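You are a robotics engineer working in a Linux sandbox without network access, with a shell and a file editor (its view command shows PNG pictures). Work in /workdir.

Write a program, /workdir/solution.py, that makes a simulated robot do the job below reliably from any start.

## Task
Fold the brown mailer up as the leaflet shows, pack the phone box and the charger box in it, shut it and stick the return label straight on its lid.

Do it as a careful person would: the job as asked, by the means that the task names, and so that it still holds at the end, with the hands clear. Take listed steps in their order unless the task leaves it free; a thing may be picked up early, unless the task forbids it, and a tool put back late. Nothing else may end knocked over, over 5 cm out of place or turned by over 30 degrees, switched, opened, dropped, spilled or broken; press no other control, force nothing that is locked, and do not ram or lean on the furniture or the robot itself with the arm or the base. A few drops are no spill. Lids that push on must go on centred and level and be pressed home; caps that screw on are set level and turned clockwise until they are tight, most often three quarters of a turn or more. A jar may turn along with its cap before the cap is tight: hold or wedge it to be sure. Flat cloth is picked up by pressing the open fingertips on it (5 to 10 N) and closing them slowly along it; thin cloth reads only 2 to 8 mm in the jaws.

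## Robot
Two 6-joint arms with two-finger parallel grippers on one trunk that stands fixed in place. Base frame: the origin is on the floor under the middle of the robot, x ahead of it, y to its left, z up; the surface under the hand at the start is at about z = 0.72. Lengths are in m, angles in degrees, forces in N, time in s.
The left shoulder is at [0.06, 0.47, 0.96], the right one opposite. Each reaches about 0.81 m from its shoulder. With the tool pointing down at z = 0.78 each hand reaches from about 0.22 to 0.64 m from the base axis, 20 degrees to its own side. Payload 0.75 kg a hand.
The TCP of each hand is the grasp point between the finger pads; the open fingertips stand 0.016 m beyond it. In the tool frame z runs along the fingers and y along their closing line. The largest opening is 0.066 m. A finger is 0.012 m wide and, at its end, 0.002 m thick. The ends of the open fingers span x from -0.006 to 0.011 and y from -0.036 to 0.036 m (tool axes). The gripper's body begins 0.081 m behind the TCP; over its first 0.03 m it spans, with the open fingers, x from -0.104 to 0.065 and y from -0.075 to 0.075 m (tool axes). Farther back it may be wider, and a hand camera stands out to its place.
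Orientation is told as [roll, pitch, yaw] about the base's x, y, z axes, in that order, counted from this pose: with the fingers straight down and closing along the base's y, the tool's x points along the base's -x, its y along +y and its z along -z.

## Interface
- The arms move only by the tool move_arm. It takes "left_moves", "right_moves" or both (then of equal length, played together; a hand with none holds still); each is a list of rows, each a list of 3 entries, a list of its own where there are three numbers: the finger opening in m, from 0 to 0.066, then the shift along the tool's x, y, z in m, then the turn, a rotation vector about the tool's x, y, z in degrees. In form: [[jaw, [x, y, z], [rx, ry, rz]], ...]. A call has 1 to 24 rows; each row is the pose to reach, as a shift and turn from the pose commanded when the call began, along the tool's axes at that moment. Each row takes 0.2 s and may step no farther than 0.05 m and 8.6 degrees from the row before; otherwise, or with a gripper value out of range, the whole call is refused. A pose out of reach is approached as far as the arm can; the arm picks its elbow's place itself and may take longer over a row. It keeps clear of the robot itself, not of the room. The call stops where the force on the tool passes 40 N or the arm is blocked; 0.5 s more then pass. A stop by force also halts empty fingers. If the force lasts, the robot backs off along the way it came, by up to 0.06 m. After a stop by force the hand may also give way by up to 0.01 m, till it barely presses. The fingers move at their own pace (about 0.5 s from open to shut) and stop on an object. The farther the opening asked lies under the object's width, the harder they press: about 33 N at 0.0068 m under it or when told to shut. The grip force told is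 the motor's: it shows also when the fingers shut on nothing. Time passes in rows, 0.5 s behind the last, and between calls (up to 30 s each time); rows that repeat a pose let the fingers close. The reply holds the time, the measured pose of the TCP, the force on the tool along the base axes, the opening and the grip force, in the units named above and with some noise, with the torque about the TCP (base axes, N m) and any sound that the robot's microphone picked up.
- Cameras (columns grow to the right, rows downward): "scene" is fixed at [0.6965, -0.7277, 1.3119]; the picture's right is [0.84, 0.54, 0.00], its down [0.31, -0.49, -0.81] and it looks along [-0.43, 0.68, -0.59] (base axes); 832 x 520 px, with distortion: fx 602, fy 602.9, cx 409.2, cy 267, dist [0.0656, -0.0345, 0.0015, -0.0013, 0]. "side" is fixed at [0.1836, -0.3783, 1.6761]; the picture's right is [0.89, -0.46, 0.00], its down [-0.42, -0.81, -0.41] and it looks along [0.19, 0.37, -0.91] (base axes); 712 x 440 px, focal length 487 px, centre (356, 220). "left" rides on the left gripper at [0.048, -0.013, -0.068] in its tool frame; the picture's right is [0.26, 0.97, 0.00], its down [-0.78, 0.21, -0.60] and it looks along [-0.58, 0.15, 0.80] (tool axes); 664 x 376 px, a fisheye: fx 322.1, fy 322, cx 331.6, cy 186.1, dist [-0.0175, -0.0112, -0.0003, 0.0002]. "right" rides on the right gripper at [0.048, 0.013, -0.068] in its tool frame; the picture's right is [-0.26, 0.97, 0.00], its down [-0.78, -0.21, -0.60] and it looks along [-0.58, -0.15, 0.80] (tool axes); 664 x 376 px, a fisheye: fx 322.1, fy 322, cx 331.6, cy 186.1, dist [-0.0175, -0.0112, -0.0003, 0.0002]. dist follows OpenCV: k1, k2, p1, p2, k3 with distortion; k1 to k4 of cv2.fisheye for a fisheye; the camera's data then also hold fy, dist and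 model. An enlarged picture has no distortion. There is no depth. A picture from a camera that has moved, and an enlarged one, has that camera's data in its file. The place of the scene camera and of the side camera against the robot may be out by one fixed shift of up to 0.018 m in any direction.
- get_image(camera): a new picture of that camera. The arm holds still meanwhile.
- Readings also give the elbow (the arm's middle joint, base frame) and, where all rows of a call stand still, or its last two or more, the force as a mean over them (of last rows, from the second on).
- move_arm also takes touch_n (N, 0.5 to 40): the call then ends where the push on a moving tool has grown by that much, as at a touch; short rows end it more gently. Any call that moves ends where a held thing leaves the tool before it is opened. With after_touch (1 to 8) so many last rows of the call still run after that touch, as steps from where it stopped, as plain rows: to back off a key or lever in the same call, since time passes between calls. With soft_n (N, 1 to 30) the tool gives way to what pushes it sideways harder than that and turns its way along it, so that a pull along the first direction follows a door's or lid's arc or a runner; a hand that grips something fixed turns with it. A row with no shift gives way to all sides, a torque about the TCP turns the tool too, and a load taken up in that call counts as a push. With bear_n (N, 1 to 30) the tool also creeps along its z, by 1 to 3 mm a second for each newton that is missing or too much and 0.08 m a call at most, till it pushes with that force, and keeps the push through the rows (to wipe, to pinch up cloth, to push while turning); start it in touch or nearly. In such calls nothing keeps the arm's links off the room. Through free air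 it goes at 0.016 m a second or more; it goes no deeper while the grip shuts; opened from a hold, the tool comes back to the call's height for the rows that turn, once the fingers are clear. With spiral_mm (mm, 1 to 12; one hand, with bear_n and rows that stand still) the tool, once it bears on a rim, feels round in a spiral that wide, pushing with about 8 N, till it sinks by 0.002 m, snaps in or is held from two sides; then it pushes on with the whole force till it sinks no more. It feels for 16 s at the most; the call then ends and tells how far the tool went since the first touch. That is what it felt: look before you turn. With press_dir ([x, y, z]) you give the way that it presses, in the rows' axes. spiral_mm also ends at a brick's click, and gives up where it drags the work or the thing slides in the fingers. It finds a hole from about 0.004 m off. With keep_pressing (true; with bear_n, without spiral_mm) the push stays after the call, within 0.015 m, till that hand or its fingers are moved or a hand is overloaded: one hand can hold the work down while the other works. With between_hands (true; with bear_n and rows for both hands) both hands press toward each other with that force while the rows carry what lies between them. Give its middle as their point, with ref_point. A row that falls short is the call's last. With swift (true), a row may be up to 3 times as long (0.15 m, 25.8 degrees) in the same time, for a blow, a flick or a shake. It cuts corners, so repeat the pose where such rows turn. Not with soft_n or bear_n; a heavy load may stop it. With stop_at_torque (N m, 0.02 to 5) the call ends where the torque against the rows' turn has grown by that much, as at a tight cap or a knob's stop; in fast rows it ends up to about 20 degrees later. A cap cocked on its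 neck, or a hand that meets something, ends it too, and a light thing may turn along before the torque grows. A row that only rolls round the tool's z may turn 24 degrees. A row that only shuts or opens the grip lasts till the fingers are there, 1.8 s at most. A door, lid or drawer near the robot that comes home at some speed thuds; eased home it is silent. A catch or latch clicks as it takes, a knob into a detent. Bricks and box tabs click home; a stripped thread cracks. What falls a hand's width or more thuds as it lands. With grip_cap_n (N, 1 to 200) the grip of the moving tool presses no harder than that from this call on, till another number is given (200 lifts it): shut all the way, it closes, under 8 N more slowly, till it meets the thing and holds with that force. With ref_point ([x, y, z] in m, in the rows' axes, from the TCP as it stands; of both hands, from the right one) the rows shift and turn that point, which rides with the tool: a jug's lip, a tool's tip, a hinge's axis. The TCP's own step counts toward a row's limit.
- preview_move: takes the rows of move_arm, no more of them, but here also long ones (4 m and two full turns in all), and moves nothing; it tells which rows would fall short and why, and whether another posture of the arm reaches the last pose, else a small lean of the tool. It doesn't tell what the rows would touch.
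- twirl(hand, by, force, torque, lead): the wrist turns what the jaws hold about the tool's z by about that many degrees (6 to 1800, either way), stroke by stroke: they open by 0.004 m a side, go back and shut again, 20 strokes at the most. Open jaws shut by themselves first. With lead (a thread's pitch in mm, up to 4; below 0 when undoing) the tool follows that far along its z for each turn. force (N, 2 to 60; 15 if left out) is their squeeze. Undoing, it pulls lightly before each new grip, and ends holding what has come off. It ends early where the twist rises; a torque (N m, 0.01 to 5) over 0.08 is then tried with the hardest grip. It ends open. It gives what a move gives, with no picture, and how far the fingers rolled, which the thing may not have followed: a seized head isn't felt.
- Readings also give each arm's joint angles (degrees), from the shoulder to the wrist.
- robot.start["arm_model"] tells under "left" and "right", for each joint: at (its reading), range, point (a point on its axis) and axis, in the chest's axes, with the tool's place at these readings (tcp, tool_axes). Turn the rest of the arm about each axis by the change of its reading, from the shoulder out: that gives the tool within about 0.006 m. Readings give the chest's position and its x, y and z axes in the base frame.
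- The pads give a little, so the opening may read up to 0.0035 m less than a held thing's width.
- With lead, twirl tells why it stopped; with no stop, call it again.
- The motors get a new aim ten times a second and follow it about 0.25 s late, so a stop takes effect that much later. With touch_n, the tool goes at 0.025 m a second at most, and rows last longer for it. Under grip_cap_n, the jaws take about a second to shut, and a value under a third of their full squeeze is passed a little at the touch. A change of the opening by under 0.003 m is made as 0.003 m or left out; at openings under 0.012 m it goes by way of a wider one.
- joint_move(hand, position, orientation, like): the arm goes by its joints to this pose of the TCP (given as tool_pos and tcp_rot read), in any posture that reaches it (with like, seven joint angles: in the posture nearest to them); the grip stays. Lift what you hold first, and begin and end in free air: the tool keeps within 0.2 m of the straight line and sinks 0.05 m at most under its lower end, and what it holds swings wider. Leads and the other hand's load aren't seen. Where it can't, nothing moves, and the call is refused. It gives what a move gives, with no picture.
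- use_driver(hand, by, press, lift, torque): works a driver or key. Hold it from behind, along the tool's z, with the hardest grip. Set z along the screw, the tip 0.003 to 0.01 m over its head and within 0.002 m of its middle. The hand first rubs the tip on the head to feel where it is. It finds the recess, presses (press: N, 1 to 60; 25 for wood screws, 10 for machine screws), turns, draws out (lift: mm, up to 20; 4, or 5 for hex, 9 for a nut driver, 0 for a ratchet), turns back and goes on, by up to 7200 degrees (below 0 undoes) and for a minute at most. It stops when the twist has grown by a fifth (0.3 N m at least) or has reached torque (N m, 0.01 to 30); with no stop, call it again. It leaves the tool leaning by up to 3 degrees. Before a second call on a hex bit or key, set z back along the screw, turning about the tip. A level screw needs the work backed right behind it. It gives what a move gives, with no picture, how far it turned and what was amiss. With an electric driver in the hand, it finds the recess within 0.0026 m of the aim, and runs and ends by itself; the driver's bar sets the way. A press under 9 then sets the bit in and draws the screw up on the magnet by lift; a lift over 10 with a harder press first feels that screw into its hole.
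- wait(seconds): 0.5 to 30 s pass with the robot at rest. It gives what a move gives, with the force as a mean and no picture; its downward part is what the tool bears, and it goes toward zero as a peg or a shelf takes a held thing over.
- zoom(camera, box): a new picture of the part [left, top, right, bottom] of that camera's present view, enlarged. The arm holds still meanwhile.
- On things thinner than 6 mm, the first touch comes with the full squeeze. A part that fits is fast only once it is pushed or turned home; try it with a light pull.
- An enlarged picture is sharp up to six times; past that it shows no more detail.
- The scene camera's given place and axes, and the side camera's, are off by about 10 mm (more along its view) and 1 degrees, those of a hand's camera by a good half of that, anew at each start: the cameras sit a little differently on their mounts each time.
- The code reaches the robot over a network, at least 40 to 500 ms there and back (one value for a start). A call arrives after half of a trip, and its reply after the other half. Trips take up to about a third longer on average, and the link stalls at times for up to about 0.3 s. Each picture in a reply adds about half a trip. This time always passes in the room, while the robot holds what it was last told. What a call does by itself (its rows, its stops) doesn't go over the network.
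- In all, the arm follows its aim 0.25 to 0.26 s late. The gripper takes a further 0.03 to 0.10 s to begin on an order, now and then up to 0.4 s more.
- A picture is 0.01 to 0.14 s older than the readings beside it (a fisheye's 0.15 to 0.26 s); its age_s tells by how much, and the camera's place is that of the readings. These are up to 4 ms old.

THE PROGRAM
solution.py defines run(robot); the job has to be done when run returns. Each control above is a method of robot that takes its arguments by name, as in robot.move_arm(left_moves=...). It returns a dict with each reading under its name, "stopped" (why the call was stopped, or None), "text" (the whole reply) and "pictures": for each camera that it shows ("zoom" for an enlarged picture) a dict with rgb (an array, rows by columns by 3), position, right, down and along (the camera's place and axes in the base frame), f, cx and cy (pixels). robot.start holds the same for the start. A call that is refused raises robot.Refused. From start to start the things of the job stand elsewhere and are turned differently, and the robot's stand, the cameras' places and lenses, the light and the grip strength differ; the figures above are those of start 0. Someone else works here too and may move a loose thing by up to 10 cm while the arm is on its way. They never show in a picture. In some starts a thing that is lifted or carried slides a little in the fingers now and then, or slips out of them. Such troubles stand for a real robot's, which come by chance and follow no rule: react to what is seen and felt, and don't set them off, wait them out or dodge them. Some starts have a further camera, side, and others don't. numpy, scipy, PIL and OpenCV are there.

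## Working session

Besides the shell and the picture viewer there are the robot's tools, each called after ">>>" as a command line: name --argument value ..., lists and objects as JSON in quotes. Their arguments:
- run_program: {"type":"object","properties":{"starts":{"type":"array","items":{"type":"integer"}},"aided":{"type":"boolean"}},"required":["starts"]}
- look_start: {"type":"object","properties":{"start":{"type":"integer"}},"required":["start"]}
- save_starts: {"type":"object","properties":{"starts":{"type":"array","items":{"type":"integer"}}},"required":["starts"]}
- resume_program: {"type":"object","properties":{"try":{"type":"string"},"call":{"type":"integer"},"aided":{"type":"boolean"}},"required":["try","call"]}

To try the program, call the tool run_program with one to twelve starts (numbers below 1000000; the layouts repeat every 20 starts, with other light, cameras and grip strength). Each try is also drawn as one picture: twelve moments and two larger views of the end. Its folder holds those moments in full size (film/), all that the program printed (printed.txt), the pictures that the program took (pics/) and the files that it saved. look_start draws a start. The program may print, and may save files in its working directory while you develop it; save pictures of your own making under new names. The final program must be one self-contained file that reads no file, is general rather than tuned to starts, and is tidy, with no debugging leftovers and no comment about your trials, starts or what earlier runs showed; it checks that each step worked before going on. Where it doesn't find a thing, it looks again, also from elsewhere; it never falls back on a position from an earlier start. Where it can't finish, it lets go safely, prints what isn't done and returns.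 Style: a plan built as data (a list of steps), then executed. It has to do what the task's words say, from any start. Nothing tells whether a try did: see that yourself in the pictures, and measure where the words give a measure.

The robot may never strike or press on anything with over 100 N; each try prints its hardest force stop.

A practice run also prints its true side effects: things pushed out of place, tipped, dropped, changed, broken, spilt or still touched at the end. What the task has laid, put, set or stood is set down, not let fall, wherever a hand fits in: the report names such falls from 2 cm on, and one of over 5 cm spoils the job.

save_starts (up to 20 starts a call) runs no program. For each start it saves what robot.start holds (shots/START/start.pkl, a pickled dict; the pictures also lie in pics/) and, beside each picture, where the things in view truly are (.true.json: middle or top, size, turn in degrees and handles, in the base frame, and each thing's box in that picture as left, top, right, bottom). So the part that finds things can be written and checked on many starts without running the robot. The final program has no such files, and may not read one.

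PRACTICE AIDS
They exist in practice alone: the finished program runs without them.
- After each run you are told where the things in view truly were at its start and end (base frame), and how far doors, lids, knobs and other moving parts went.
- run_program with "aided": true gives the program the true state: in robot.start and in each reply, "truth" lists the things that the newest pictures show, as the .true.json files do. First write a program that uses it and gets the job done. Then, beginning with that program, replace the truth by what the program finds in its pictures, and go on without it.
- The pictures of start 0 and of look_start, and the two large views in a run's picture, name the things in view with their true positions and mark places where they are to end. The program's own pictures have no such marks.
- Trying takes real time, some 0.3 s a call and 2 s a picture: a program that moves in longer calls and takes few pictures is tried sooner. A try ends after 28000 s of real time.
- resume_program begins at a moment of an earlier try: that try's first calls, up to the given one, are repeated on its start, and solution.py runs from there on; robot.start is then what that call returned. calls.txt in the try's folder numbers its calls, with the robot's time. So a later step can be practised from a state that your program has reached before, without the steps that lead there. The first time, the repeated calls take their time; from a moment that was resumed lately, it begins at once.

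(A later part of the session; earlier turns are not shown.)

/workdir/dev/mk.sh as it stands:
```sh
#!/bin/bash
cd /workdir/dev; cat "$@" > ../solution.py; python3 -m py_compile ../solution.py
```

```bash
cd /workdir; ls; wc -l src/*; cat src/mk.sh
```

```text
__pycache__
dev
geo.py
pics
poses.json
rect.py
runs
shots
solution.py
src
start0
tab.py
top.py
trace.txt
  191 src/a_math.py
  278 src/b_arms.py
   62 src/c_model.py
  325 src/d_vision.py
   37 src/e_calib.py
  393 src/f_strokes.py
  206 src/g_room.py
  384 src/h_job.py
    3 src/mk.sh
  114 src/z_aided.py
 1993 total
#!/bin/bash
# usage: mk.sh "N0=0;RESUME=None;LAST=99;TRIES=2" [extra files]
cd /workdir/src; cfg="$1"; shift; (cat a_math.py b_arms.py c_model.py d_vision.py e_calib.py f_strokes.py g_room.py h_job.py; echo "N0=0;RESUME=None;LAST=99;TRIES=2;$cfg"; cat z_aided.py "$@") > ../solution.py; python3 -m py_compile ../solution.py
```

```bash
cd /workdir/src; cat a_math.py b_arms.py
```

```text
"""Fold the brown mailer, pack both boxes in it, shut it and stick the return label on.

The job is a list of steps (PLAN). A step is carried out by strokes, which are lists of hand
moves in the mailer's frame, and is checked with the hand cameras before the next one begins.
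Lengths are in metres in the base frame and in millimetres in the mailer's frame, where u runs
from the front wall to the lid, v to the left and z up.
"""
import re
from collections import namedtuple
from itertools import product

import cv2
import numpy as np
from scipy.optimize import least_squares
from scipy.spatial import cKDTree

TABLE = 0.72
SIDES = {'left': 1, 'right': -1}
UP = np.array([0., 0., 1.])
DOWN = np.diag([-1., 1., -1.])              # the tool pointing down, closing along y
TIP = np.array([0.0025, 0., 0.016])         # the fingertips in the tool frame
norm, rad, deg = np.linalg.norm, np.radians, np.degrees


class Trouble(Exception):
    """Something went wrong that another attempt may mend."""


# ---------------------------------------------------------------- geometry

def unit(v):
    return np.asarray(v, float) / norm(v)


def rot(vector):
    return cv2.Rodrigues(np.asarray(vector, float))[0]


def rotvec(R):
    w = np.array([R[2, 1] - R[1, 2], R[0, 2] - R[2, 0], R[1, 0] - R[0, 1]]) / 2
    s, c = norm(w), (np.trace(R) - 1) / 2
    if s < 1e-6 and c < 0:
        return cv2.Rodrigues(np.ascontiguousarray(R))[0].ravel()
    return w * (np.arctan2(s, c) / s if s > 1e-9 else 1)


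def rx(a):
    c, s = np.cos(a), np.sin(a)
    return np.array([[1, 0, 0], [0, c, -s], [0, s, c]])


def ry(a):
    c, s = np.cos(a), np.sin(a)
    return np.array([[c, 0, s], [0, 1, 0], [-s, 0, c]])


def rz(a):
    c, s = np.cos(a), np.sin(a)
    return np.array([[c, -s, 0], [s, c, 0], [0, 0, 1]])


def pose(p, R=np.eye(3)):
    T = np.eye(4)
    T[:3, :3], T[:3, 3] = R, p
    return T


def inv(T):
    return pose(-T[:3, :3].T @ T[:3, 3], T[:3, :3].T)


def apply(T, points):
    return np.asarray(points) @ T[:3, :3].T + T[:3, 3]


def twist(x):
    return pose(x[:3], rot(x[3:6]))


def blend(A, B, t):
    turn = rotvec(A[:3, :3].T @ B[:3, :3])
    return pose(A[:3, 3] + t * (B[:3, 3] - A[:3, 3]), A[:3, :3] @ rot(t * turn))


def apart(A, B):
    """Distance and angle (degrees) between two poses."""
    return norm(A[:3, 3] - B[:3, 3]), deg(norm(rotvec(A[:3, :3].T @ B[:3, :3])))


def planar(x, y, yaw, z=TABLE):
    return pose([x, y, z], rz(yaw))


def xy_yaw(T):
    return np.array([T[0, 3], T[1, 3], np.arctan2(T[1, 0] - T[0, 1], T[0, 0] + T[1, 1])])


def at_tip(p, R, offset=TIP):
    """The tool pose that puts the fingertips at p."""
    return pose(np.asarray(p) - R @ offset, R)


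def lean(u=0, v=0, spin=0):
    """A hand leaning toward +v, then toward +u. At spin 0 it closes along v, camera toward -u."""
    return ry(rad(u)) @ rx(-rad(v)) @ rz(rad(spin)) @ DOWN


def tool(wrist, closing):
    """A hand whose wrist lies in one direction and whose fingers close along the other."""
    z = -unit(wrist)
    y = unit(closing - z * (z @ closing))
    return np.c_[np.cross(y, z), y, z]


# ---------------------------------------------------------------- arm kinematics

LIMITS = rad([[-175, 175], [-104, 70], [2, 178], [-175, 175], [-105, 126], [-175, 175]])
UPPER_ARM, FOREARM, WRIST = np.array([0.0596, 0, 0.3]), 0.3, 0.1997
STIFFNESS = np.array([60., 245., 220., 12., 37., 12.])      # N m per radian
FRICTION = rad([0.25, 0.67, 0.45, 0.15, 0.12, 0.3])         # how far each joint trails its aim


def shoulder(side):
    return np.array([0.06, 0.47 * side, 0.96])


def links(side, q):
    """The tool pose, and a point and the axis of each joint."""
    S, R1 = shoulder(side), rz(-side * q[0])
    R2 = R1 @ ry(q[1])
    R3 = R2 @ ry(q[2])
    R4 = R3 @ rz(-side * q[3])
    R = R4 @ ry(q[4]) @ rz(-side * q[5])
    elbow = S + R2 @ UPPER_ARM
    wrist = elbow + R3[:, 2] * FOREARM
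    axes = [-side * UP, R1[:, 1], R1[:, 1], -side * R3[:, 2], R4[:, 1], -side * R[:, 2]]
    points = [S, S, elbow, wrist, wrist, wrist]
    return pose(wrist + R[:, 2] * WRIST, R), np.array(points), np.array(axes)


def fk(side, q):
    return links(side, q)[0]


def jacobian(side, q, offset):
    T, points, axes = links(side, q)
    return np.cross(axes, apply(T, offset) - points).T


def gravity(side, q):
    """The torque of the arm's weight on each joint."""
    T, P, A = links(side, q)
    centres = np.array([(P[1] + P[2]) / 2, (P[2] + P[4]) / 2, apply(T, [0, 0, -0.11])])
    mass = np.array([[1, 1, 1]] * 2 + [[0, 1, 1]] + [[0, 0, 1]] * 3) * [0.8, 0.9, 0.9]
    arm = centres[None] - P[:, None]
    return -9.81 * (mass * (arm[..., 1] * A[:, :1] - arm[..., 0] * A[:, 1:2])).sum(1)


def sag(side, q):
    return rad([0, 0.14, 0.14, 0, 0.1, 0]) * gravity(side, q)


def postures(side, T):
    """Joint angles for a pose, with the wrist bent the usual way and flipped."""
    d = T[:3, 3] - T[:3, 2] * WRIST - shoulder(side)
    azimuth, upper = np.arctan2(d[1], d[0]), norm(UPPER_ARM)
    crook = np.arctan2(UPPER_ARM[0], UPPER_ARM[2])
    bend = np.arccos(np.clip((d @ d - upper ** 2 - FOREARM ** 2) / (2 * upper * FOREARM), -1, 1))
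    lift = (np.arctan2(np.hypot(d[0], d[1]), d[2]) - crook
            - np.arctan2(FOREARM * np.sin(bend), upper + FOREARM * np.cos(bend)))
    M = (rz(azimuth) @ ry(lift + bend + crook)).T @ T[:3, :3]
    return [np.array([-side * azimuth, lift, bend + crook,
                      -side * np.arctan2(s * M[1, 2], s * M[0, 2]),
                      s * np.arccos(np.clip(M[2, 2], -1, 1)),
                      -side * np.arctan2(s * M[2, 1], -s * M[2, 0])]) for s in (1, -1)]


def ik(side, T, near):
    """The joint angles for a pose that lie nearest to the given ones."""
    both = postures(side, T)
    for q in both:
        q[[3, 5]] += 2 * np.pi * np.round((near - q)[[3, 5]] / (2 * np.pi))
    return min(both, key=lambda q: norm(q - near))


def leeway(q):
    """Degrees left before a joint's limit, the stretched elbow or the straight wrist."""
    gaps = deg(np.minimum(q - LIMITS[:, 0], LIMITS[:, 1] - q)) + [0, 0, 0, 7, 0, 5]
    return min(gaps.min(), deg(q[2]) - 22, deg(abs(q[4])) - 5)


# ---------------------------------------------------------------- cameras

def camera_pose(camera):
    u, _, v = np.linalg.svd(np.array([camera['right'], camera['down'], camera['along']]).T)
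    return pose(camera['position'], u @ v)


def project(camera, T, points):
    """Pixels of base-frame points, with the camera at pose T."""
    d, k = (np.asarray(points) - T[:3, 3]) @ T[:3, :3], camera.get('dist')
    if camera.get('model') == 'fisheye':
        r = np.hypot(d[..., 0], d[..., 1]) + 1e-12
        t = np.minimum(np.arctan2(r, d[..., 2]), 1.6)
        gain = t * np.polyval([*k[3::-1], 1], t * t) / r
        x, y = d[..., 0] * gain, d[..., 1] * gain
    else:
        x, y = (d[..., i] / np.maximum(d[..., 2], 1e-4) for i in (0, 1))
        if k is not None:
            r2 = np.minimum(x * x + y * y, 1.5)
            gain = np.polyval([k[4], k[1], k[0], 1], r2)
            x, y = (x * gain + 2 * k[2] * x * y + k[3] * (r2 + 2 * x * x),
                    y * gain + k[2] * (r2 + 2 * y * y) + 2 * k[3] * x * y)
    return np.stack([x * camera['f'] + camera['cx'], y * camera.get('fy', camera['f']) + camera['cy']], -1)


def sample(image, pixels):
    x, y = (np.float32(pixels[..., i]) for i in (0, 1))
    return cv2.remap(image, x, y, cv2.INTER_LINEAR, borderMode=cv2.BORDER_REPLICATE)


# ---------------------------------------------------------------- driving the arms

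Aim = namedtuple('Aim', 'pose jaw push')
Row = namedtuple('Row', 'command aim q')


class Arm:
    """One arm: its readings, its calibration and what it was last told."""

    def __init__(self, name):
        self.name, self.side = name, SIDES[name]
        self.calibration = np.zeros(21)     # camera mount, joint offsets, give under weight, shoulder mount
        self.trailing, self.trim, self.contact = np.zeros(6), np.zeros(6), TIP
        self.read = self.q = self.width = self.grip = self.row = None

    def update(self, reply):
        roll, pitch, yaw = rad(reply[self.name + '_tcp_rot'])
        self.read = pose(reply[self.name + '_tool_pos'], rz(yaw) @ ry(pitch) @ rx(roll) @ DOWN)
        self.q = rad(reply[self.name + '_joint angles'])[[0, 1, 3, 4, 5, 6]]
        self.width, self.grip = reply[self.name + '_gripper_width'], reply[self.name + '_grasp_force']

    def error(self, q, calibration=None):
        """What takes a pose as read to the true pose."""
        c = self.calibration if calibration is None else calibration
        offsets, mount = c[6:12].copy(), pose(shoulder(self.side))
        offsets[[1, 2, 4]] += c[12:15] * gravity(self.side, q)[[1, 2, 4]]
        return mount @ twist(c[15:]) @ inv(mount) @ fk(self.side, q + offsets) @ inv(fk(self.side, q))

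    def pose(self):
        return self.error(self.q) @ self.read

    def stay(self, jaw):
        """Take the present pose as the commanded one."""
        self.row = Row(self.read, Aim(self.pose(), jaw, np.zeros(3)), self.q)

    def solve(self, T, near):
        """Joint angles for a true pose. At a limit of the wrist, the fingertips still get there."""
        q = ik(self.side, T, near)
        for _ in range(2):
            target = inv(self.error(q)) @ T
            q = ik(self.side, target, q)
        allowed = np.clip(q, LIMITS[:, 0] + 0.02, LIMITS[:, 1] - 0.02)
        if np.abs(allowed - q)[3:].max() > rad(15) or q[1] > LIMITS[1, 1] + rad(6) or q[2] < rad(12):
            raise Trouble(f'a pose is out of the {self.name} arm\'s reach')
        if (allowed != q)[3:].any():
            q[3:] = allowed[3:]
            for _ in range(3):
                miss = apply(target, self.contact) - apply(fk(self.side, q), self.contact)
                q[:3] += np.linalg.solve(jacobian(self.side, q, self.contact)[:, :3], miss)
        return q

    def plan(self, aim, before):
        """The row for an aim, allowing for the joints' sag, friction and give."""
        q = self.solve(aim.pose, before)
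        self.trailing = np.clip(self.trailing + (q - before) / rad(0.15), -1, 1)
        give = jacobian(self.side, q, self.contact).T @ aim.push / STIFFNESS
        return Row(fk(self.side, q - sag(self.side, q) + FRICTION * self.trailing + self.trim + give), aim, q)


def between(a, b, t):
    return Aim(blend(a.pose, b.pose, t), a.jaw + t * (b.jaw - a.jaw), a.push + t * (b.push - a.push))


class Driver:
    """Moves the arms through true poses."""

    def __init__(self, robot):
        self.robot, self.clicks = robot, 0
        self.arms = {side: Arm(name) for name, side in SIDES.items()}
        self.take(robot.wait(seconds=0.5))
        for arm in self.arms.values():
            arm.stay(arm.width)

    def take(self, reply):
        for arm in self.arms.values():
            arm.update(reply)
        self.clicks += str(reply.get('heard')).count('click')
        return reply

    def move(self, ways, step=30, turn=7, hold=0, **options):
        """Lead each arm through its list of aims, by at most step mm and turn degrees a row."""
        rows = {arm: [arm.row] for arm in ways}
        for aims in zip(*ways.values()):
            legs = [(arm, rows[arm][-1].aim, aim) for arm, aim in zip(ways, aims)]
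            count = int(np.ceil(max(max(*np.divide(apart(a.pose, b.pose), (step / 1e3, turn)),
                                        norm(b.push - a.push) / 4, 1) for _, a, b in legs) - 1e-6))
            for arm, a, b in legs:
                for t in np.arange(1, count + 1) / count:
                    rows[arm].append(arm.plan(between(a, b, t), rows[arm][-1].q))
        queue = list(zip(*rows.values()))[1:]
        queue += queue[-1:] * hold
        while queue:
            queue = self.send(list(ways), queue, options)

    def send(self, arms, queue, options):
        """Play one call's worth of rows and return those that are left."""
        i, last = 0, [arm.row for arm in arms]
        while i < min(len(queue), 24):
            if any(max(np.divide(apart(a.command, b.command), (0.049, 8.4))) > 1 for a, b in zip(last, queue[i])):
                queue.insert(i, [b._replace(command=blend(a.command, b.command, 0.5)) for a, b in zip(last, queue[i])])
            else:
                i, last = i + 1, queue[i]
        moves = {}
        for k, arm in enumerate(arms):
            steps = [(rows[k].aim.jaw, inv(arm.row.command) @ rows[k].command) for rows in queue[:i]]
            moves[arm.name + '_moves'] = [[float(np.clip(jaw, 0, 0.066)), T[:3, 3].tolist(),
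                                           deg(rotvec(T[:3, :3])).tolist()] for jaw, T in steps]
        reply = self.take(self.robot.move_arm(**moves, **options))
        stopped = str(reply['stopped'] or '')
        if stopped:
            i = min(i, int(next(iter(re.findall(r'row (\d+)', stopped)), i)))
        for arm, row in zip(arms, queue[i - 1]):
            arm.row = row
            if f'{arm.name} hand out of reach' in reply['text']:
                arm.stay(row.aim.jaw)
        if not stopped:
            return queue[i:]
        pressing = [(arm, arm.row) for arm in self.arms.values() if arm not in arms and arm.row.aim.push.any()]
        self.halt(stopped)
        for arm, row in pressing:
            self.send([arm], [[row]], {})
        return queue[i - 1:]

    def halt(self, reason):
        """After a stop both arms stand where they are. Only a grip that slid off is harmless."""
        for arm in self.arms.values():
            arm.stay(arm.row.aim.jaw)
        if 'held thing' not in reason:
            raise Trouble(reason)

    @staticmethod
    def attempt(action, *arguments, **options):
        """Tell whether an action ran to its end."""
        try:
            action(*arguments, **options)
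        except Trouble:
            return False
        return True

    def settle(self, arms):
        """Trim the commands until the fingertips are where they are meant to be."""
        for _ in range(3):
            off = [a for a in arms if norm(apply(a.pose(), TIP) - apply(a.row.aim.pose, TIP)) > 0.0012]
            if not off:
                return
            for arm in off:
                miss = arm.row.q - ik(arm.side, arm.read, arm.q)
                large, onward = np.abs(miss) > rad(0.06), np.sign(miss) * arm.trailing > 0.5
                arm.trim = arm.trim + np.clip(miss * np.where(onward, 0.9, 0.4), -0.015, 0.015) * large
                arm.trailing = np.where(large, np.sign(miss), arm.trailing)
            self.move({arm: [arm.row.aim] for arm in off}, hold=1)

    def swing(self, arm, aim, flip=False):
        """Go to an aim by the joints, with the wrist bent the usual way or flipped."""
        arm.trim = np.zeros(6)
        if abs(aim.jaw - arm.row.aim.jaw) > 0.002:
            self.move({arm: [arm.row.aim._replace(jaw=aim.jaw)]})
        if self.by_joints(arm, aim, flip):
            return
        aside = pose([0, 0.08 * arm.side, 0.07])
        self.move({arm: [arm.row.aim._replace(pose=aside @ arm.row.aim.pose)]})
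        if not self.by_joints(arm, aim._replace(pose=aside @ aim.pose), flip):
            raise Trouble(f'the {arm.name} arm finds no way to a pose')
        self.move({arm: [aim]})

    def by_joints(self, arm, aim, flip):
        row = arm.plan(aim, postures(arm.side, aim.pose)[flip])
        trailing, M = np.sign(row.q - arm.q), row.command[:3, :3] @ DOWN
        angles = [np.arctan2(M[2, 1], M[2, 2]), -np.arcsin(M[2, 0]), np.arctan2(M[1, 0], M[0, 0])]
        try:
            reply = self.take(self.robot.joint_move(
                hand=arm.name, position=row.command[:3, 3].tolist(), orientation=deg(angles).tolist(),
                like=np.insert(deg(row.q), 2, 0).tolist()))
        except self.robot.Refused:
            return False
        arm.row, arm.trailing = row, trailing
        if reply['stopped']:
            self.halt(reply['stopped'])
        return not reply['stopped']

    def wait(self, seconds):
        self.take(self.robot.wait(seconds=seconds))

    def photos(self, *arms):
        """Views of these hands' cameras, once the arms have come to rest."""
        self.wait(0.6)
        return [View(self.robot.get_image(camera=arm.name)['pictures'][arm.name], arm) for arm in arms]

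    # The verbs of a stroke.

    def perform(self, stroke, side, frame, goal=None):
        """Play a stroke in a frame. A tow takes that frame to the goal."""
        for who, verb, ways, options in stroke:
            arms = [self.arms[w * side] for w in who]
            if verb == 'tow':
                frames, frame = [blend(frame, goal, t / 6) for t in range(1, 7)], goal
                self.move({arm: [self.aim(arm, at, *ways) for at in frames] for arm in arms}, **options)
            else:
                getattr(self, 'do_' + verb)(arms, frame, *ways, **options)

    @staticmethod
    def aim(arm, frame, way):
        arm.contact = way.offset(arm.side)
        push = frame[:3, :3] @ np.multiply(way.push, (1, arm.side, 1))
        return Aim(frame @ way.pose(arm.side), way.grip / 1e3, push)

    def do_go(self, arms, frame, *ways, **options):
        self.move({arm: [self.aim(arm, frame, way) for way in ways] for arm in arms}, **options)

    def do_turn(self, arms, frame, way, flip):
        for arm in arms:
            self.swing(arm, self.aim(arm, frame, way), flip)

    def do_settle(self, arms, _):
        self.settle(arms)

    def do_relax(self, arms, _):
        for arm in arms:
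            arm.trim = np.zeros(6)

    def do_dwell(self, _, __, seconds):
        self.wait(seconds)

    def do_feel(self, arms, _, least, most):
        for arm in arms:
            if not least <= arm.width * 1e3 <= most:
                raise Trouble(f'the {arm.name} hand does not hold what it should')

    def do_arrive(self, arms, _, within):
        for arm in arms:
            if norm(apply(arm.pose(), TIP) - apply(arm.row.aim.pose, TIP)) * 1e3 > within:
                raise Trouble(f'something is in the {arm.name} hand\'s way')

    def do_rock(self, arms, frame, *ways, width):
        """Work a wall between the fingers until it is no thicker than width."""
        for _ in range(3):
            if arms[0].width * 1e3 > width:
                for way in ways:
                    self.do_go(arms, frame, way, turn=3, hold=2)

    def do_pinch(self, arms, frame, first, *ways):
        self.do_go(arms, frame, first.but(grip=first.jaw - 5, push=first.push), hold=3, grip_cap_n=7)
        extra = np.clip(arms[0].width * 1e3 - first.jaw, -5, 5)
        ways = [way.but(jaw=way.jaw + extra, grip=way.jaw + extra - 5, push=way.push) for way in ways]
        self.do_go(arms, frame, *ways, turn=8, hold=1)
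        self.do_go(arms, frame, ways[-1].but((0, 0, 2)), hold=1)
```

```bash
cd /workdir/src; cat c_model.py d_vision.py
```

```text
# ---------------------------------------------------------------- the mailer

CARD = 2.8
Panel = namedtuple('Panel', 'parent hinge axis outline')


def cut_blank():
    """The panels of the flat blank, each after its parent."""
    def whole(half):
        return half + [(u, -v) for u, v in half[::-1]]

    notch = [(-104.2, 1), (-105.5, 5.5), (-109.2, 9.3), (-114.7, 11.2)]
    tuck = [(225.1, 82.5), (255.5, 82.5), (264.2, 80.9), (271.3, 76), (276.1, 69.1), (277.9, 61)]
    ear = [(59.6, 94.9), (112.9, 94.9), (111, 121.9), (97.1, 146.5), (63.7, 146.5), (59.6, 142.7)]
    wing = [(117.8, 87.2), (218.6, 87.2), (200.7, 136.7), (164.2, 136.7), (153, 130.4),
            (138.5, 120.4), (128.1, 110.5), (122, 102.3), (118.6, 94.6)]
    outer = [(56.5, 98.2), (57.8, 104), (57.8, 157.3)]
    top = [(53.6, 157.3), (53.4, 164.1)]
    inner = [(53.4, 164.1), (50.5, 220.2), (41, 220.2), (38.2, 222.9), (20.7, 222.9), (18.2, 220.2)]
    outer, top, inner = (p + [(-u, v) for u, v in p[::-1]] for p in (outer, top, inner))
    panels = {'base': (None, (0, 0), (0, 0), whole([(-56.5, 98.2), (56.5, 98.2)])),
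              'front': ('base', (-56.5, 0), (0, 1), whole(notch + [(-114.7, 94.9), (-56.5, 94.9)])),
              'back': ('base', (56.5, 0), (0, -1), whole([(56.5, 94.9), (115.3, 94.9)])),
              'lid': ('back', (115.3, 0), (0, -1), whole([(115.3, 87.2), (225.1, 87.2)])),
              'tuck': ('lid', (225.1, 0), (0, -1), whole(tuck))}
    for tag, side in (('L', 1), ('R', -1)):
        for name, parent, hinge, outline in (
                ('front_ear', 'front', 94.9, [(-u, v) for u, v in ear]),
                ('back_ear', 'back', 94.9, ear), ('wing', 'lid', 87.2, wing),
                ('outer', 'base', 98.2, outer), ('top', 'outer' + tag, 157.3, top),
                ('inner', 'top' + tag, 164.1, inner)):
            panels[name + tag] = (parent, (0, side * hinge), (side, 0), np.multiply(outline, (1, side)))
    return {name: Panel(parent, np.r_[hinge, 0.], np.r_[axis, 0.], np.array(outline, float))
            for name, (parent, hinge, axis, outline) in panels.items()}


PANELS = cut_blank()
SLOTS = [np.array([(17.6, 89.2), (41.4, 89.2), (41.4, 93.7), (17.6, 93.7)]) * (a, b)
         for a in (1, -1) for b in (1, -1)]


def fold(angles):
    """For each panel, the pose that takes the flat blank's mid-plane to the mailer's frame."""
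    frames = {'base': pose([0, 0, CARD / 2])}
    for name, panel in PANELS.items():
        if panel.parent:
            R = rot(panel.axis * rad(angles.get(name, 0.)))
            frames[name] = frames[panel.parent] @ pose(panel.hinge - R @ panel.hinge, R)
    return frames


def along(outline, step, phase=0.5):
    """Points along a closed outline, and the outward normal at each."""
    points, normals = [], []
    turning = np.sign(cv2.contourArea(np.float32(outline), oriented=True))
    for a, b in zip(outline, np.roll(outline, -1, 0)):
        count = max(1, round(norm(b - a) / step))
        points += [a + (b - a) * (i + phase) / count for i in range(count)]
        normals += [turning * unit(b - a)[::-1] * (1, -1)] * count
    return tuple(np.c_[p, np.zeros(len(p))] for p in (points, normals))


# ---------------------------------------------------------------- seeing

FIELD = np.array([(0.05, 0.8), (-0.6, 0.6)])        # the ranges of x and y in which things are sought


class View:
    """A picture, the joint angles of the arm that took it, and what its pixels tell."""

    def __init__(self, camera, arm=None):
        self.camera, self.arm, self.q = camera, arm, arm and arm.q
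        self.as_read = camera_pose(camera)
        image = cv2.GaussianBlur(np.float32(camera['rgb']), (0, 0), 0.7)
        red, blue, grey = image[..., 0], image[..., 2], image.mean(2)
        warmth = (red - blue) / (red + blue + 10)
        lit = grey > 0.6 * np.percentile(grey, 80)
        self.warmth = warmth - np.percentile(warmth[lit], 30)
        self.light = grey / np.percentile(grey[lit & (np.abs(self.warmth) < 0.02)], 60)
        dark = np.uint8((self.light < 0.42) & (cv2.blur(self.warmth, (3, 3)) < 0.18))
        dark = cv2.morphologyEx(dark, cv2.MORPH_OPEN, np.ones((7, 7), np.uint8))
        self.clear = np.float32(1 - cv2.dilate(dark, np.ones((5, 5), np.uint8)))    # neither a finger nor the feeder
        brown = np.clip((self.warmth - 0.13) / 0.06, -1, 1) * self.clear
        gaps = cv2.connectedComponents(np.uint8(brown <= 0))[1]
        self.brown = np.where(gaps == np.bincount(gaps[gaps > 0]).argmax(), brown, np.maximum(brown, 0))
        shade = np.log(grey + 12)
        slope = np.hypot(cv2.Sobel(shade, -1, 1, 0), cv2.Sobel(shade, -1, 0, 1)) / 8
        self.edge = (slope / (slope + 0.04) - 0.25) * self.clear

    def pose(self, calibration=None):
        if self.arm is None:
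            return self.as_read
        c = self.arm.calibration if calibration is None else calibration
        return self.arm.error(self.q, c) @ self.as_read @ twist(c[:6])

    def cover(self, polygons):
        """The mask of polygons that are given in pixels."""
        mask = np.zeros(self.light.shape, np.uint8)
        for polygon in polygons:
            cv2.fillPoly(mask, [fixed(polygon)], 1, shift=4)
        return mask

    def traced(self, *groups):
        """How well (weight, segments) groups of lines lie on edges. No pixel counts twice."""
        lines = np.zeros(self.light.shape, np.uint8)
        for weight, segments in groups:
            cv2.polylines(lines, list(fixed(segments)), False, 255 * weight, 1, cv2.LINE_AA, 4)
        return np.vdot(np.float32(lines), self.edge) / 255


def fixed(pixels):
    return np.int32(np.clip(pixels, -2000, 2000) * 16)


def climb(score, x, moves, rounds):
    """Maximise a score by trial moves, which are halved after each round."""
    best = score(x)
    for size in 0.5 ** np.arange(rounds):
        for _ in range(5):
            start = x
            for trial in moves * size:
                for step in (trial, -trial):
                    before = best
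                    while (value := score(x + step)) > best:
                        best, x = value, x + step
                    if best > before:
                        break
            if x is start:
                break
            leap = x - start
            while (value := score(x + leap)) > best:
                best, x = value, x + leap
    return x


class Outline:
    """The outlines of all panels in short segments, and how they look from a camera."""

    ORIGIN = np.array([130, 240])

    def __init__(self):
        self.owners = np.full((420, 480), -1, np.int8)      # the panel at each millimetre of the flat blank
        rings = []
        for k, panel in enumerate(PANELS.values()):
            cv2.fillPoly(self.owners, [np.int32((panel.outline + self.ORIGIN)[:, ::-1] * 16)], k, shift=4)
            rings.append(along(panel.outline, 8, 0))
        self.points, self.normals = (np.vstack(part) for part in zip(*rings))
        counts = [len(points) for points, _ in rings]
        self.panel, self.ends = np.repeat(np.arange(len(rings)), counts), np.cumsum(counts)
        self.next = np.arange(1, len(self.points) + 1)
        self.next[self.ends - 1] = self.ends - counts
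        self.middles = (self.points + self.points[self.next]) / 2
        parents = np.array([list(PANELS).index(p.parent) if p.parent else -2 for p in PANELS.values()] + [-2])
        beyond = self.owner(self.middles + 1.5 * self.normals)
        self.crease = (parents[beyond] == self.panel) | (parents[self.panel] == beyond)

    def owner(self, points):
        i, j = (np.clip(points[..., k] + self.ORIGIN[k] + 0.5, 0, self.owners.shape[k] - 1).astype(int) for k in (0, 1))
        return self.owners[i, j]

    def draw(self, camera, T, frames):
        """The pixels of the outlines, and which segments are in sight, from a camera at T on the mailer."""
        R, t = frames[:, :3, :3], frames[:, :3, 3]
        eyes = np.einsum('kji,kj->ki', R, T[:3, 3] * 1e3 - t)
        sight = eyes[self.panel] - self.points
        face = -np.sign(sight[:, 2] * (sight * self.normals).sum(1)) * CARD / 2
        points = np.einsum('nij,nj->ni', R[self.panel], self.points + face[:, None] * UP) + t[self.panel]
        middles = (points + points[self.next]) / 2
        local = (middles - t[:, None]) @ R
        behind = local[..., 2] * np.sign(eyes[:, 2:]) < -CARD * 0.6
        k, n = np.nonzero(behind)
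        hits = local[k, n] + (eyes[k] - local[k, n]) * (local[k, n, 2] / (local[k, n, 2] - eyes[k, 2]))[:, None]
        seen = np.ones(len(points), bool)
        seen[n[self.owner(hits) == k]] = False
        return project(camera, T, points / 1e3), seen

    def match(self, view, T, frames):
        """How well the mailer covers the brown of a view and lies on its edges."""
        pixels, seen = self.draw(view.camera, T, frames)
        mask = view.cover(np.split(pixels, self.ends[:-1]))
        segments = np.stack([pixels, pixels[self.next]], 1)
        edges = view.traced((0.5, segments[seen & self.crease]), (1, segments[seen & ~self.crease]))
        return cv2.mean(view.brown, mask)[0] * cv2.countNonZero(mask) + 5 * edges, mask


OUTLINE = Outline()
HINGES = list(PANELS)[1:]


class Tracker:
    """Fits the mailer's place and its loose hinges to some views.

    A state is x, y and yaw, followed by the angles of the loose hinges.
    """

    def __init__(self, views, box, angles, expected, loose):
        self.views, self.cameras, self.z = views, [view.pose() for view in views], box[2, 3]
        self.angles, self.loose = angles, loose
        self.before, self.hoped = (np.r_[xy_yaw(box), [state[name] for name in loose]]
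                                   for state in (angles, {**angles, **expected}))
        self.moving = [k + 3 for k, name in enumerate(loose) if name in expected]
        self.pairs = [[3 + loose.index(PANELS[name].parent), 3 + k] for k, name in enumerate(loose)
                      if name in expected and PANELS[name].parent in expected]
        self.stiffness = np.array([0, 0, 0] + [2 if name in expected else 6 for name in loose])

    def unpack(self, x):
        return planar(*x[:3], self.z), {**self.angles, **dict(zip(self.loose, x[3:]))}

    def matches(self, x):
        box, angles = self.unpack(x)
        frames = np.array(list(fold(angles).values()))
        return [OUTLINE.match(view, inv(box) @ T, frames) for view, T in zip(self.views, self.cameras)]

    def score(self, x):
        change = np.minimum(np.abs(x - self.before), np.abs(x - self.hoped))
        return sum(value for value, _ in self.matches(x)) - self.stiffness @ np.minimum(change, 25)

    def misfit(self, x):
        """The share of the card on which the views and the state disagree."""
        wrong = whole = 0
        for view, (_, mask) in zip(self.views, self.matches(x)):
            blobs = cv2.connectedComponents(np.uint8(view.brown > 0) | mask)[1]
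            stray = np.isin(blobs, np.unique(blobs[mask > 0])) & (view.brown > 0) & (mask == 0)
            bare = (mask > 0) & (view.brown < 0) & (np.abs(view.warmth) < 0.025) & (view.light < 1.1)
            wrong += cv2.erode(np.uint8(stray | bare), np.ones((4, 4), np.uint8)).sum()
            whole += (mask * view.clear).sum()
        return wrong / whole if whole > 3000 else 1

    def scan(self, x, indices, values):
        trials = np.tile(x, (len(values) + 1, 1))
        trials[1:, indices] = values
        return max(trials, key=self.score)

    def refine(self, x, slide, bend, rounds):
        axes = np.eye(len(x))
        bends = np.vstack([axes[3:], *(axes[a] - 2 * axes[b] for a, b in self.pairs)]) * bend
        slides = axes[:3] * [[0.001], [0.001], [rad(0.6)]] * slide
        return climb(self.score, x, np.vstack([slides, bends]) if bend else slides, rounds)

    def follow(self, shifts=((0, 0, 0),)):
        """The best state near the known place, or near that place shifted."""
        starts = [self.scan(x, [0, 1, 2], x[:3] + shifts) for x in np.unique([self.hoped, self.before], axis=0)]
        x = max((self.refine(x, 12, 0, 3) for x in starts), key=self.score)
        for pair in self.pairs:
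            x = self.scan(x, pair, list(product(range(-5, 110, 15), repeat=2)))
        for k in self.moving:
            x = self.scan(x, k, range(-32, 112, 4))
        return self.refine(x, 2, 4, 3)

    def search(self, x):
        """The best state when any hinge may have moved and the mailer may lie far off."""
        steps = np.arange(-0.15, 0.151, 0.03)
        x = max(x, self.follow(np.array(list(product(steps, steps, rad([-50, -25, 0, 25, 50]))))), key=self.score)
        for k in range(3, len(x)):
            x = self.scan(x, k, range(-30, 112, 6))
        return self.refine(x, 4, 8, 4)


def overhead(view, images, z, cell):
    """Images of a view, redrawn as from above at a height; NaN where the view shows nothing."""
    x, y = (np.arange(low, high, cell) for low, high in FIELD)
    pixels = project(view.camera, view.pose(), np.stack(np.broadcast_arrays(x[:, None], y, z), -1))
    inside = ((pixels > 1) & (pixels < np.array(view.light.shape[::-1]) - 2)).all(-1)
    return [np.where(inside, sample(image, pixels), np.nan) for image in images]


def find_blank(views):
    """The rough pose of the flat blank, and how much of it the views show."""
    cell, half = 0.004, 80
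    brown = sum(np.nan_to_num(overhead(view, [view.brown], TABLE, cell)[0]) for view in views)
    brown = np.pad(np.float32(np.clip(brown, -1, 1)), half)
    found = []
    for yaw in rad(range(-90, 91, 3)):
        mask = np.zeros((2 * half + 1,) * 2, np.uint8)
        for panel in PANELS.values():
            cv2.fillPoly(mask, [fixed((panel.outline @ rz(yaw)[:2, :2].T / 1e3 / cell + half)[:, ::-1])], 1, shift=4)
        pattern = np.float32(2. * mask - cv2.dilate(mask, np.ones((13, 13), np.uint8)))
        _, peak, _, (j, i) = cv2.minMaxLoc(cv2.matchTemplate(brown, pattern, cv2.TM_CCORR))
        found.append((peak / np.abs(pattern).sum(), *(FIELD[:, 0] + cell * np.array([i, j])), yaw))
    return planar(*max(found)[1:]), max(found)[0]


def free_edges():
    """Points and outward normals on the flat blank's rim and round its slots."""
    points, normals = (np.vstack(part) for part in zip(*(along(panel.outline, 4) for panel in PANELS.values())))
    free = np.all([OUTLINE.owner(points + gap * normals) < 0 for gap in (1.6, 3.5)], 0)
    holes, outward = (np.vstack(part) for part in zip(*(along(slot, 4) for slot in SLOTS)))
    return (np.r_[points[free], holes] + CARD * UP) / 1e3, np.r_[normals[free], -outward]


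FREE_EDGES = free_edges()


def sight_blank(view, box):
    """The pose of a hand's camera on the flat blank, from the blank's edges; None if they do not fit."""
    image = np.float32(view.camera['rgb'])
    brown = cv2.GaussianBlur(image[..., 0] - image[..., 2], (0, 0), 0.8)
    (points, normals), start, x = FREE_EDGES, inv(box) @ view.pose(), np.zeros(6)

    def pixels(x, shift=0):
        return project(view.camera, start @ twist(x), points + shift)

    def errors(x):
        return np.r_[((pixels(x) - edge) * out).sum(1)[good], x / np.repeat([0.02, 0.1], 3)]

    def across(channel, origin, steps):
        return sample(channel, origin[:, None] + np.multiply.outer(steps, out).swapaxes(0, 1))

    for radius in (40, 25, 15, 8, 5, 3, 3):
        here = pixels(x)
        out = (pixels(x, np.cross(normals, UP) / 1e3) - here)[:, ::-1] * (1, -1)
        out *= (np.sign(((pixels(x, normals / 1e3) - here) * out).sum(1)) / norm(out, axis=1))[:, None]
        steps = np.arange(-radius, radius + 0.1, 0.5)
        drop = across(brown, here, steps - 0.5) - across(brown, here, steps + 0.5)
        k = np.argmax((drop * (1 - 0.3 * np.abs(steps) / radius))[:, 1:-1], 1)
        a, b, c = (drop[np.arange(len(k)), k + i] for i in range(3))
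        edge = here + out * (steps[k + 1] + 0.25 * np.clip((c - a) / np.maximum(2 * b - a - c, 1e-3), -1, 1))[:, None]
        light = across(view.light, edge, [-3, 2, 3, 4, 6])
        good = ((b > 5) & (light[:, 1:].max(1) > 0.55 * light[:, 0]) & (across(brown, edge, [-3])[:, 0] > 20)
                & ((edge > 4) & (edge < np.array(brown.shape[::-1]) - 5)).all(1))
        if good.sum() < 10:
            return None
        x = least_squares(errors, x, loss='cauchy', f_scale=max(0.5, radius / 5), max_nfev=10,
                          x_scale=np.repeat([0.01, 0.05], 3)).x
    misses = np.abs(errors(x)[:-6])
    return start @ twist(x) if (misses < 1).sum() > 80 and np.median(misses) < 0.5 else None


def rectangle(length, width, middle=0):
    return np.array([(1, 1), (-1, 1), (-1, -1), (1, -1)]) * (length / 2, width / 2) + (middle, 0)


# A thing's top shows marks: rectangles (mm) that are lighter, darker or bluer than what is round them.
# The first one is sought first. A mark with a depth takes in the sides of the thing, too.
Mark = namedtuple('Mark', 'quality weight outline depth')
MARKS = {'phone': (Mark('blue', 0.4, rectangle(37, 37, -38), 0), Mark('light', 0.6, rectangle(132, 58), 0)),
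         'charger': (Mark('blue', 1, rectangle(56, 40), 0.018),),
         'label': (Mark('light', 0.85, rectangle(80, 60), 0), Mark('dark', 0.15, rectangle(17, 44, -22.5), 0)),
         'stuck label': (Mark('pale', 1, rectangle(80, 60), 0),)}
SIZES = {'phone': (0.132, 0.058, 0.018), 'charger': (0.056, 0.04, 0.018), 'label': (0.08, 0.06, 0.075)}


def spot(view, name, z, middle, radius):
    """Seek a thing's top at a height, within a radius of a point. Returns a likeness (up to 1) and its pose."""
    cell, eye, marks = 0.00125, view.pose()[:3, 3], MARKS[name]
    warmth, light, clear = overhead(view, [view.warmth, view.light, view.clear], z, cell)
    shade = np.log(np.maximum(light, 0.3)) / 0.07
    qualities = {'blue': np.clip(-warmth, 0, 0.2) / 0.025, 'pale': np.clip(-warmth, -0.2, 0) / 0.025,
                 'light': shade, 'dark': -shade}
    rims = [along(mark.outline, 9) for mark in marks]

    def at(image, xy):
        return sample(image, ((xy - FIELD[:, 0]) / cell)[..., ::-1])

    def likeness(places, yaw, gaps):
        total = 0
        for mark, rim in zip(marks, rims):
            points, normals = (part[:, :2] @ rz(yaw)[:2, :2].T / 1e3 for part in rim)
            points = places[:, None] + points
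            toward = (eye[:2] - points) * mark.depth / (eye[2] - z + mark.depth)
            points += toward * ((toward * normals).sum(-1, keepdims=True) > 0)
            for gap in gaps:
                contrast = at(qualities[mark.quality], points - gap * normals) - at(qualities[mark.quality], points + gap * normals)
                contrast *= at(clear, points - (gap + 3) * normals)
                total += mark.weight * np.nan_to_num(contrast / (np.abs(contrast) + 1)).mean(1) / len(gaps)
        return total

    steps = np.arange(-radius, radius, 0.005)
    seeds = np.stack(np.meshgrid(steps, steps), -1) + middle[:2]
    seeds = seeds[(at(warmth, seeds) < -0.08) if marks[0].quality == 'blue' else (at(warmth, seeds) < 0.1) & (at(light, seeds) > 0.55)]
    if not len(seeds):
        return 0, None
    found = []
    for yaw in rad(range(0, 360, 10)):
        places = seeds - rz(yaw)[:2, :2] @ marks[0].outline.mean(0) / 1e3
        values = likeness(places, yaw, (5,))
        found.append((values.max(), *places[values.argmax()], yaw))
    fits = [climb(lambda x: likeness(x[None, :2], x[2], (1.2, 3))[0], np.array(guess[1:]), np.diag([0.002, 0.002, 0.04]), 5)
            for guess in sorted(found)[-4:]]
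    value, *place = max((likeness(x[None, :2], x[2], (3,))[0], *x) for x in fits)
    return value, planar(*place, z)


def best_spot(views, *arguments):
    return max((spot(view, *arguments) for view in views), key=lambda found: found[0])
```

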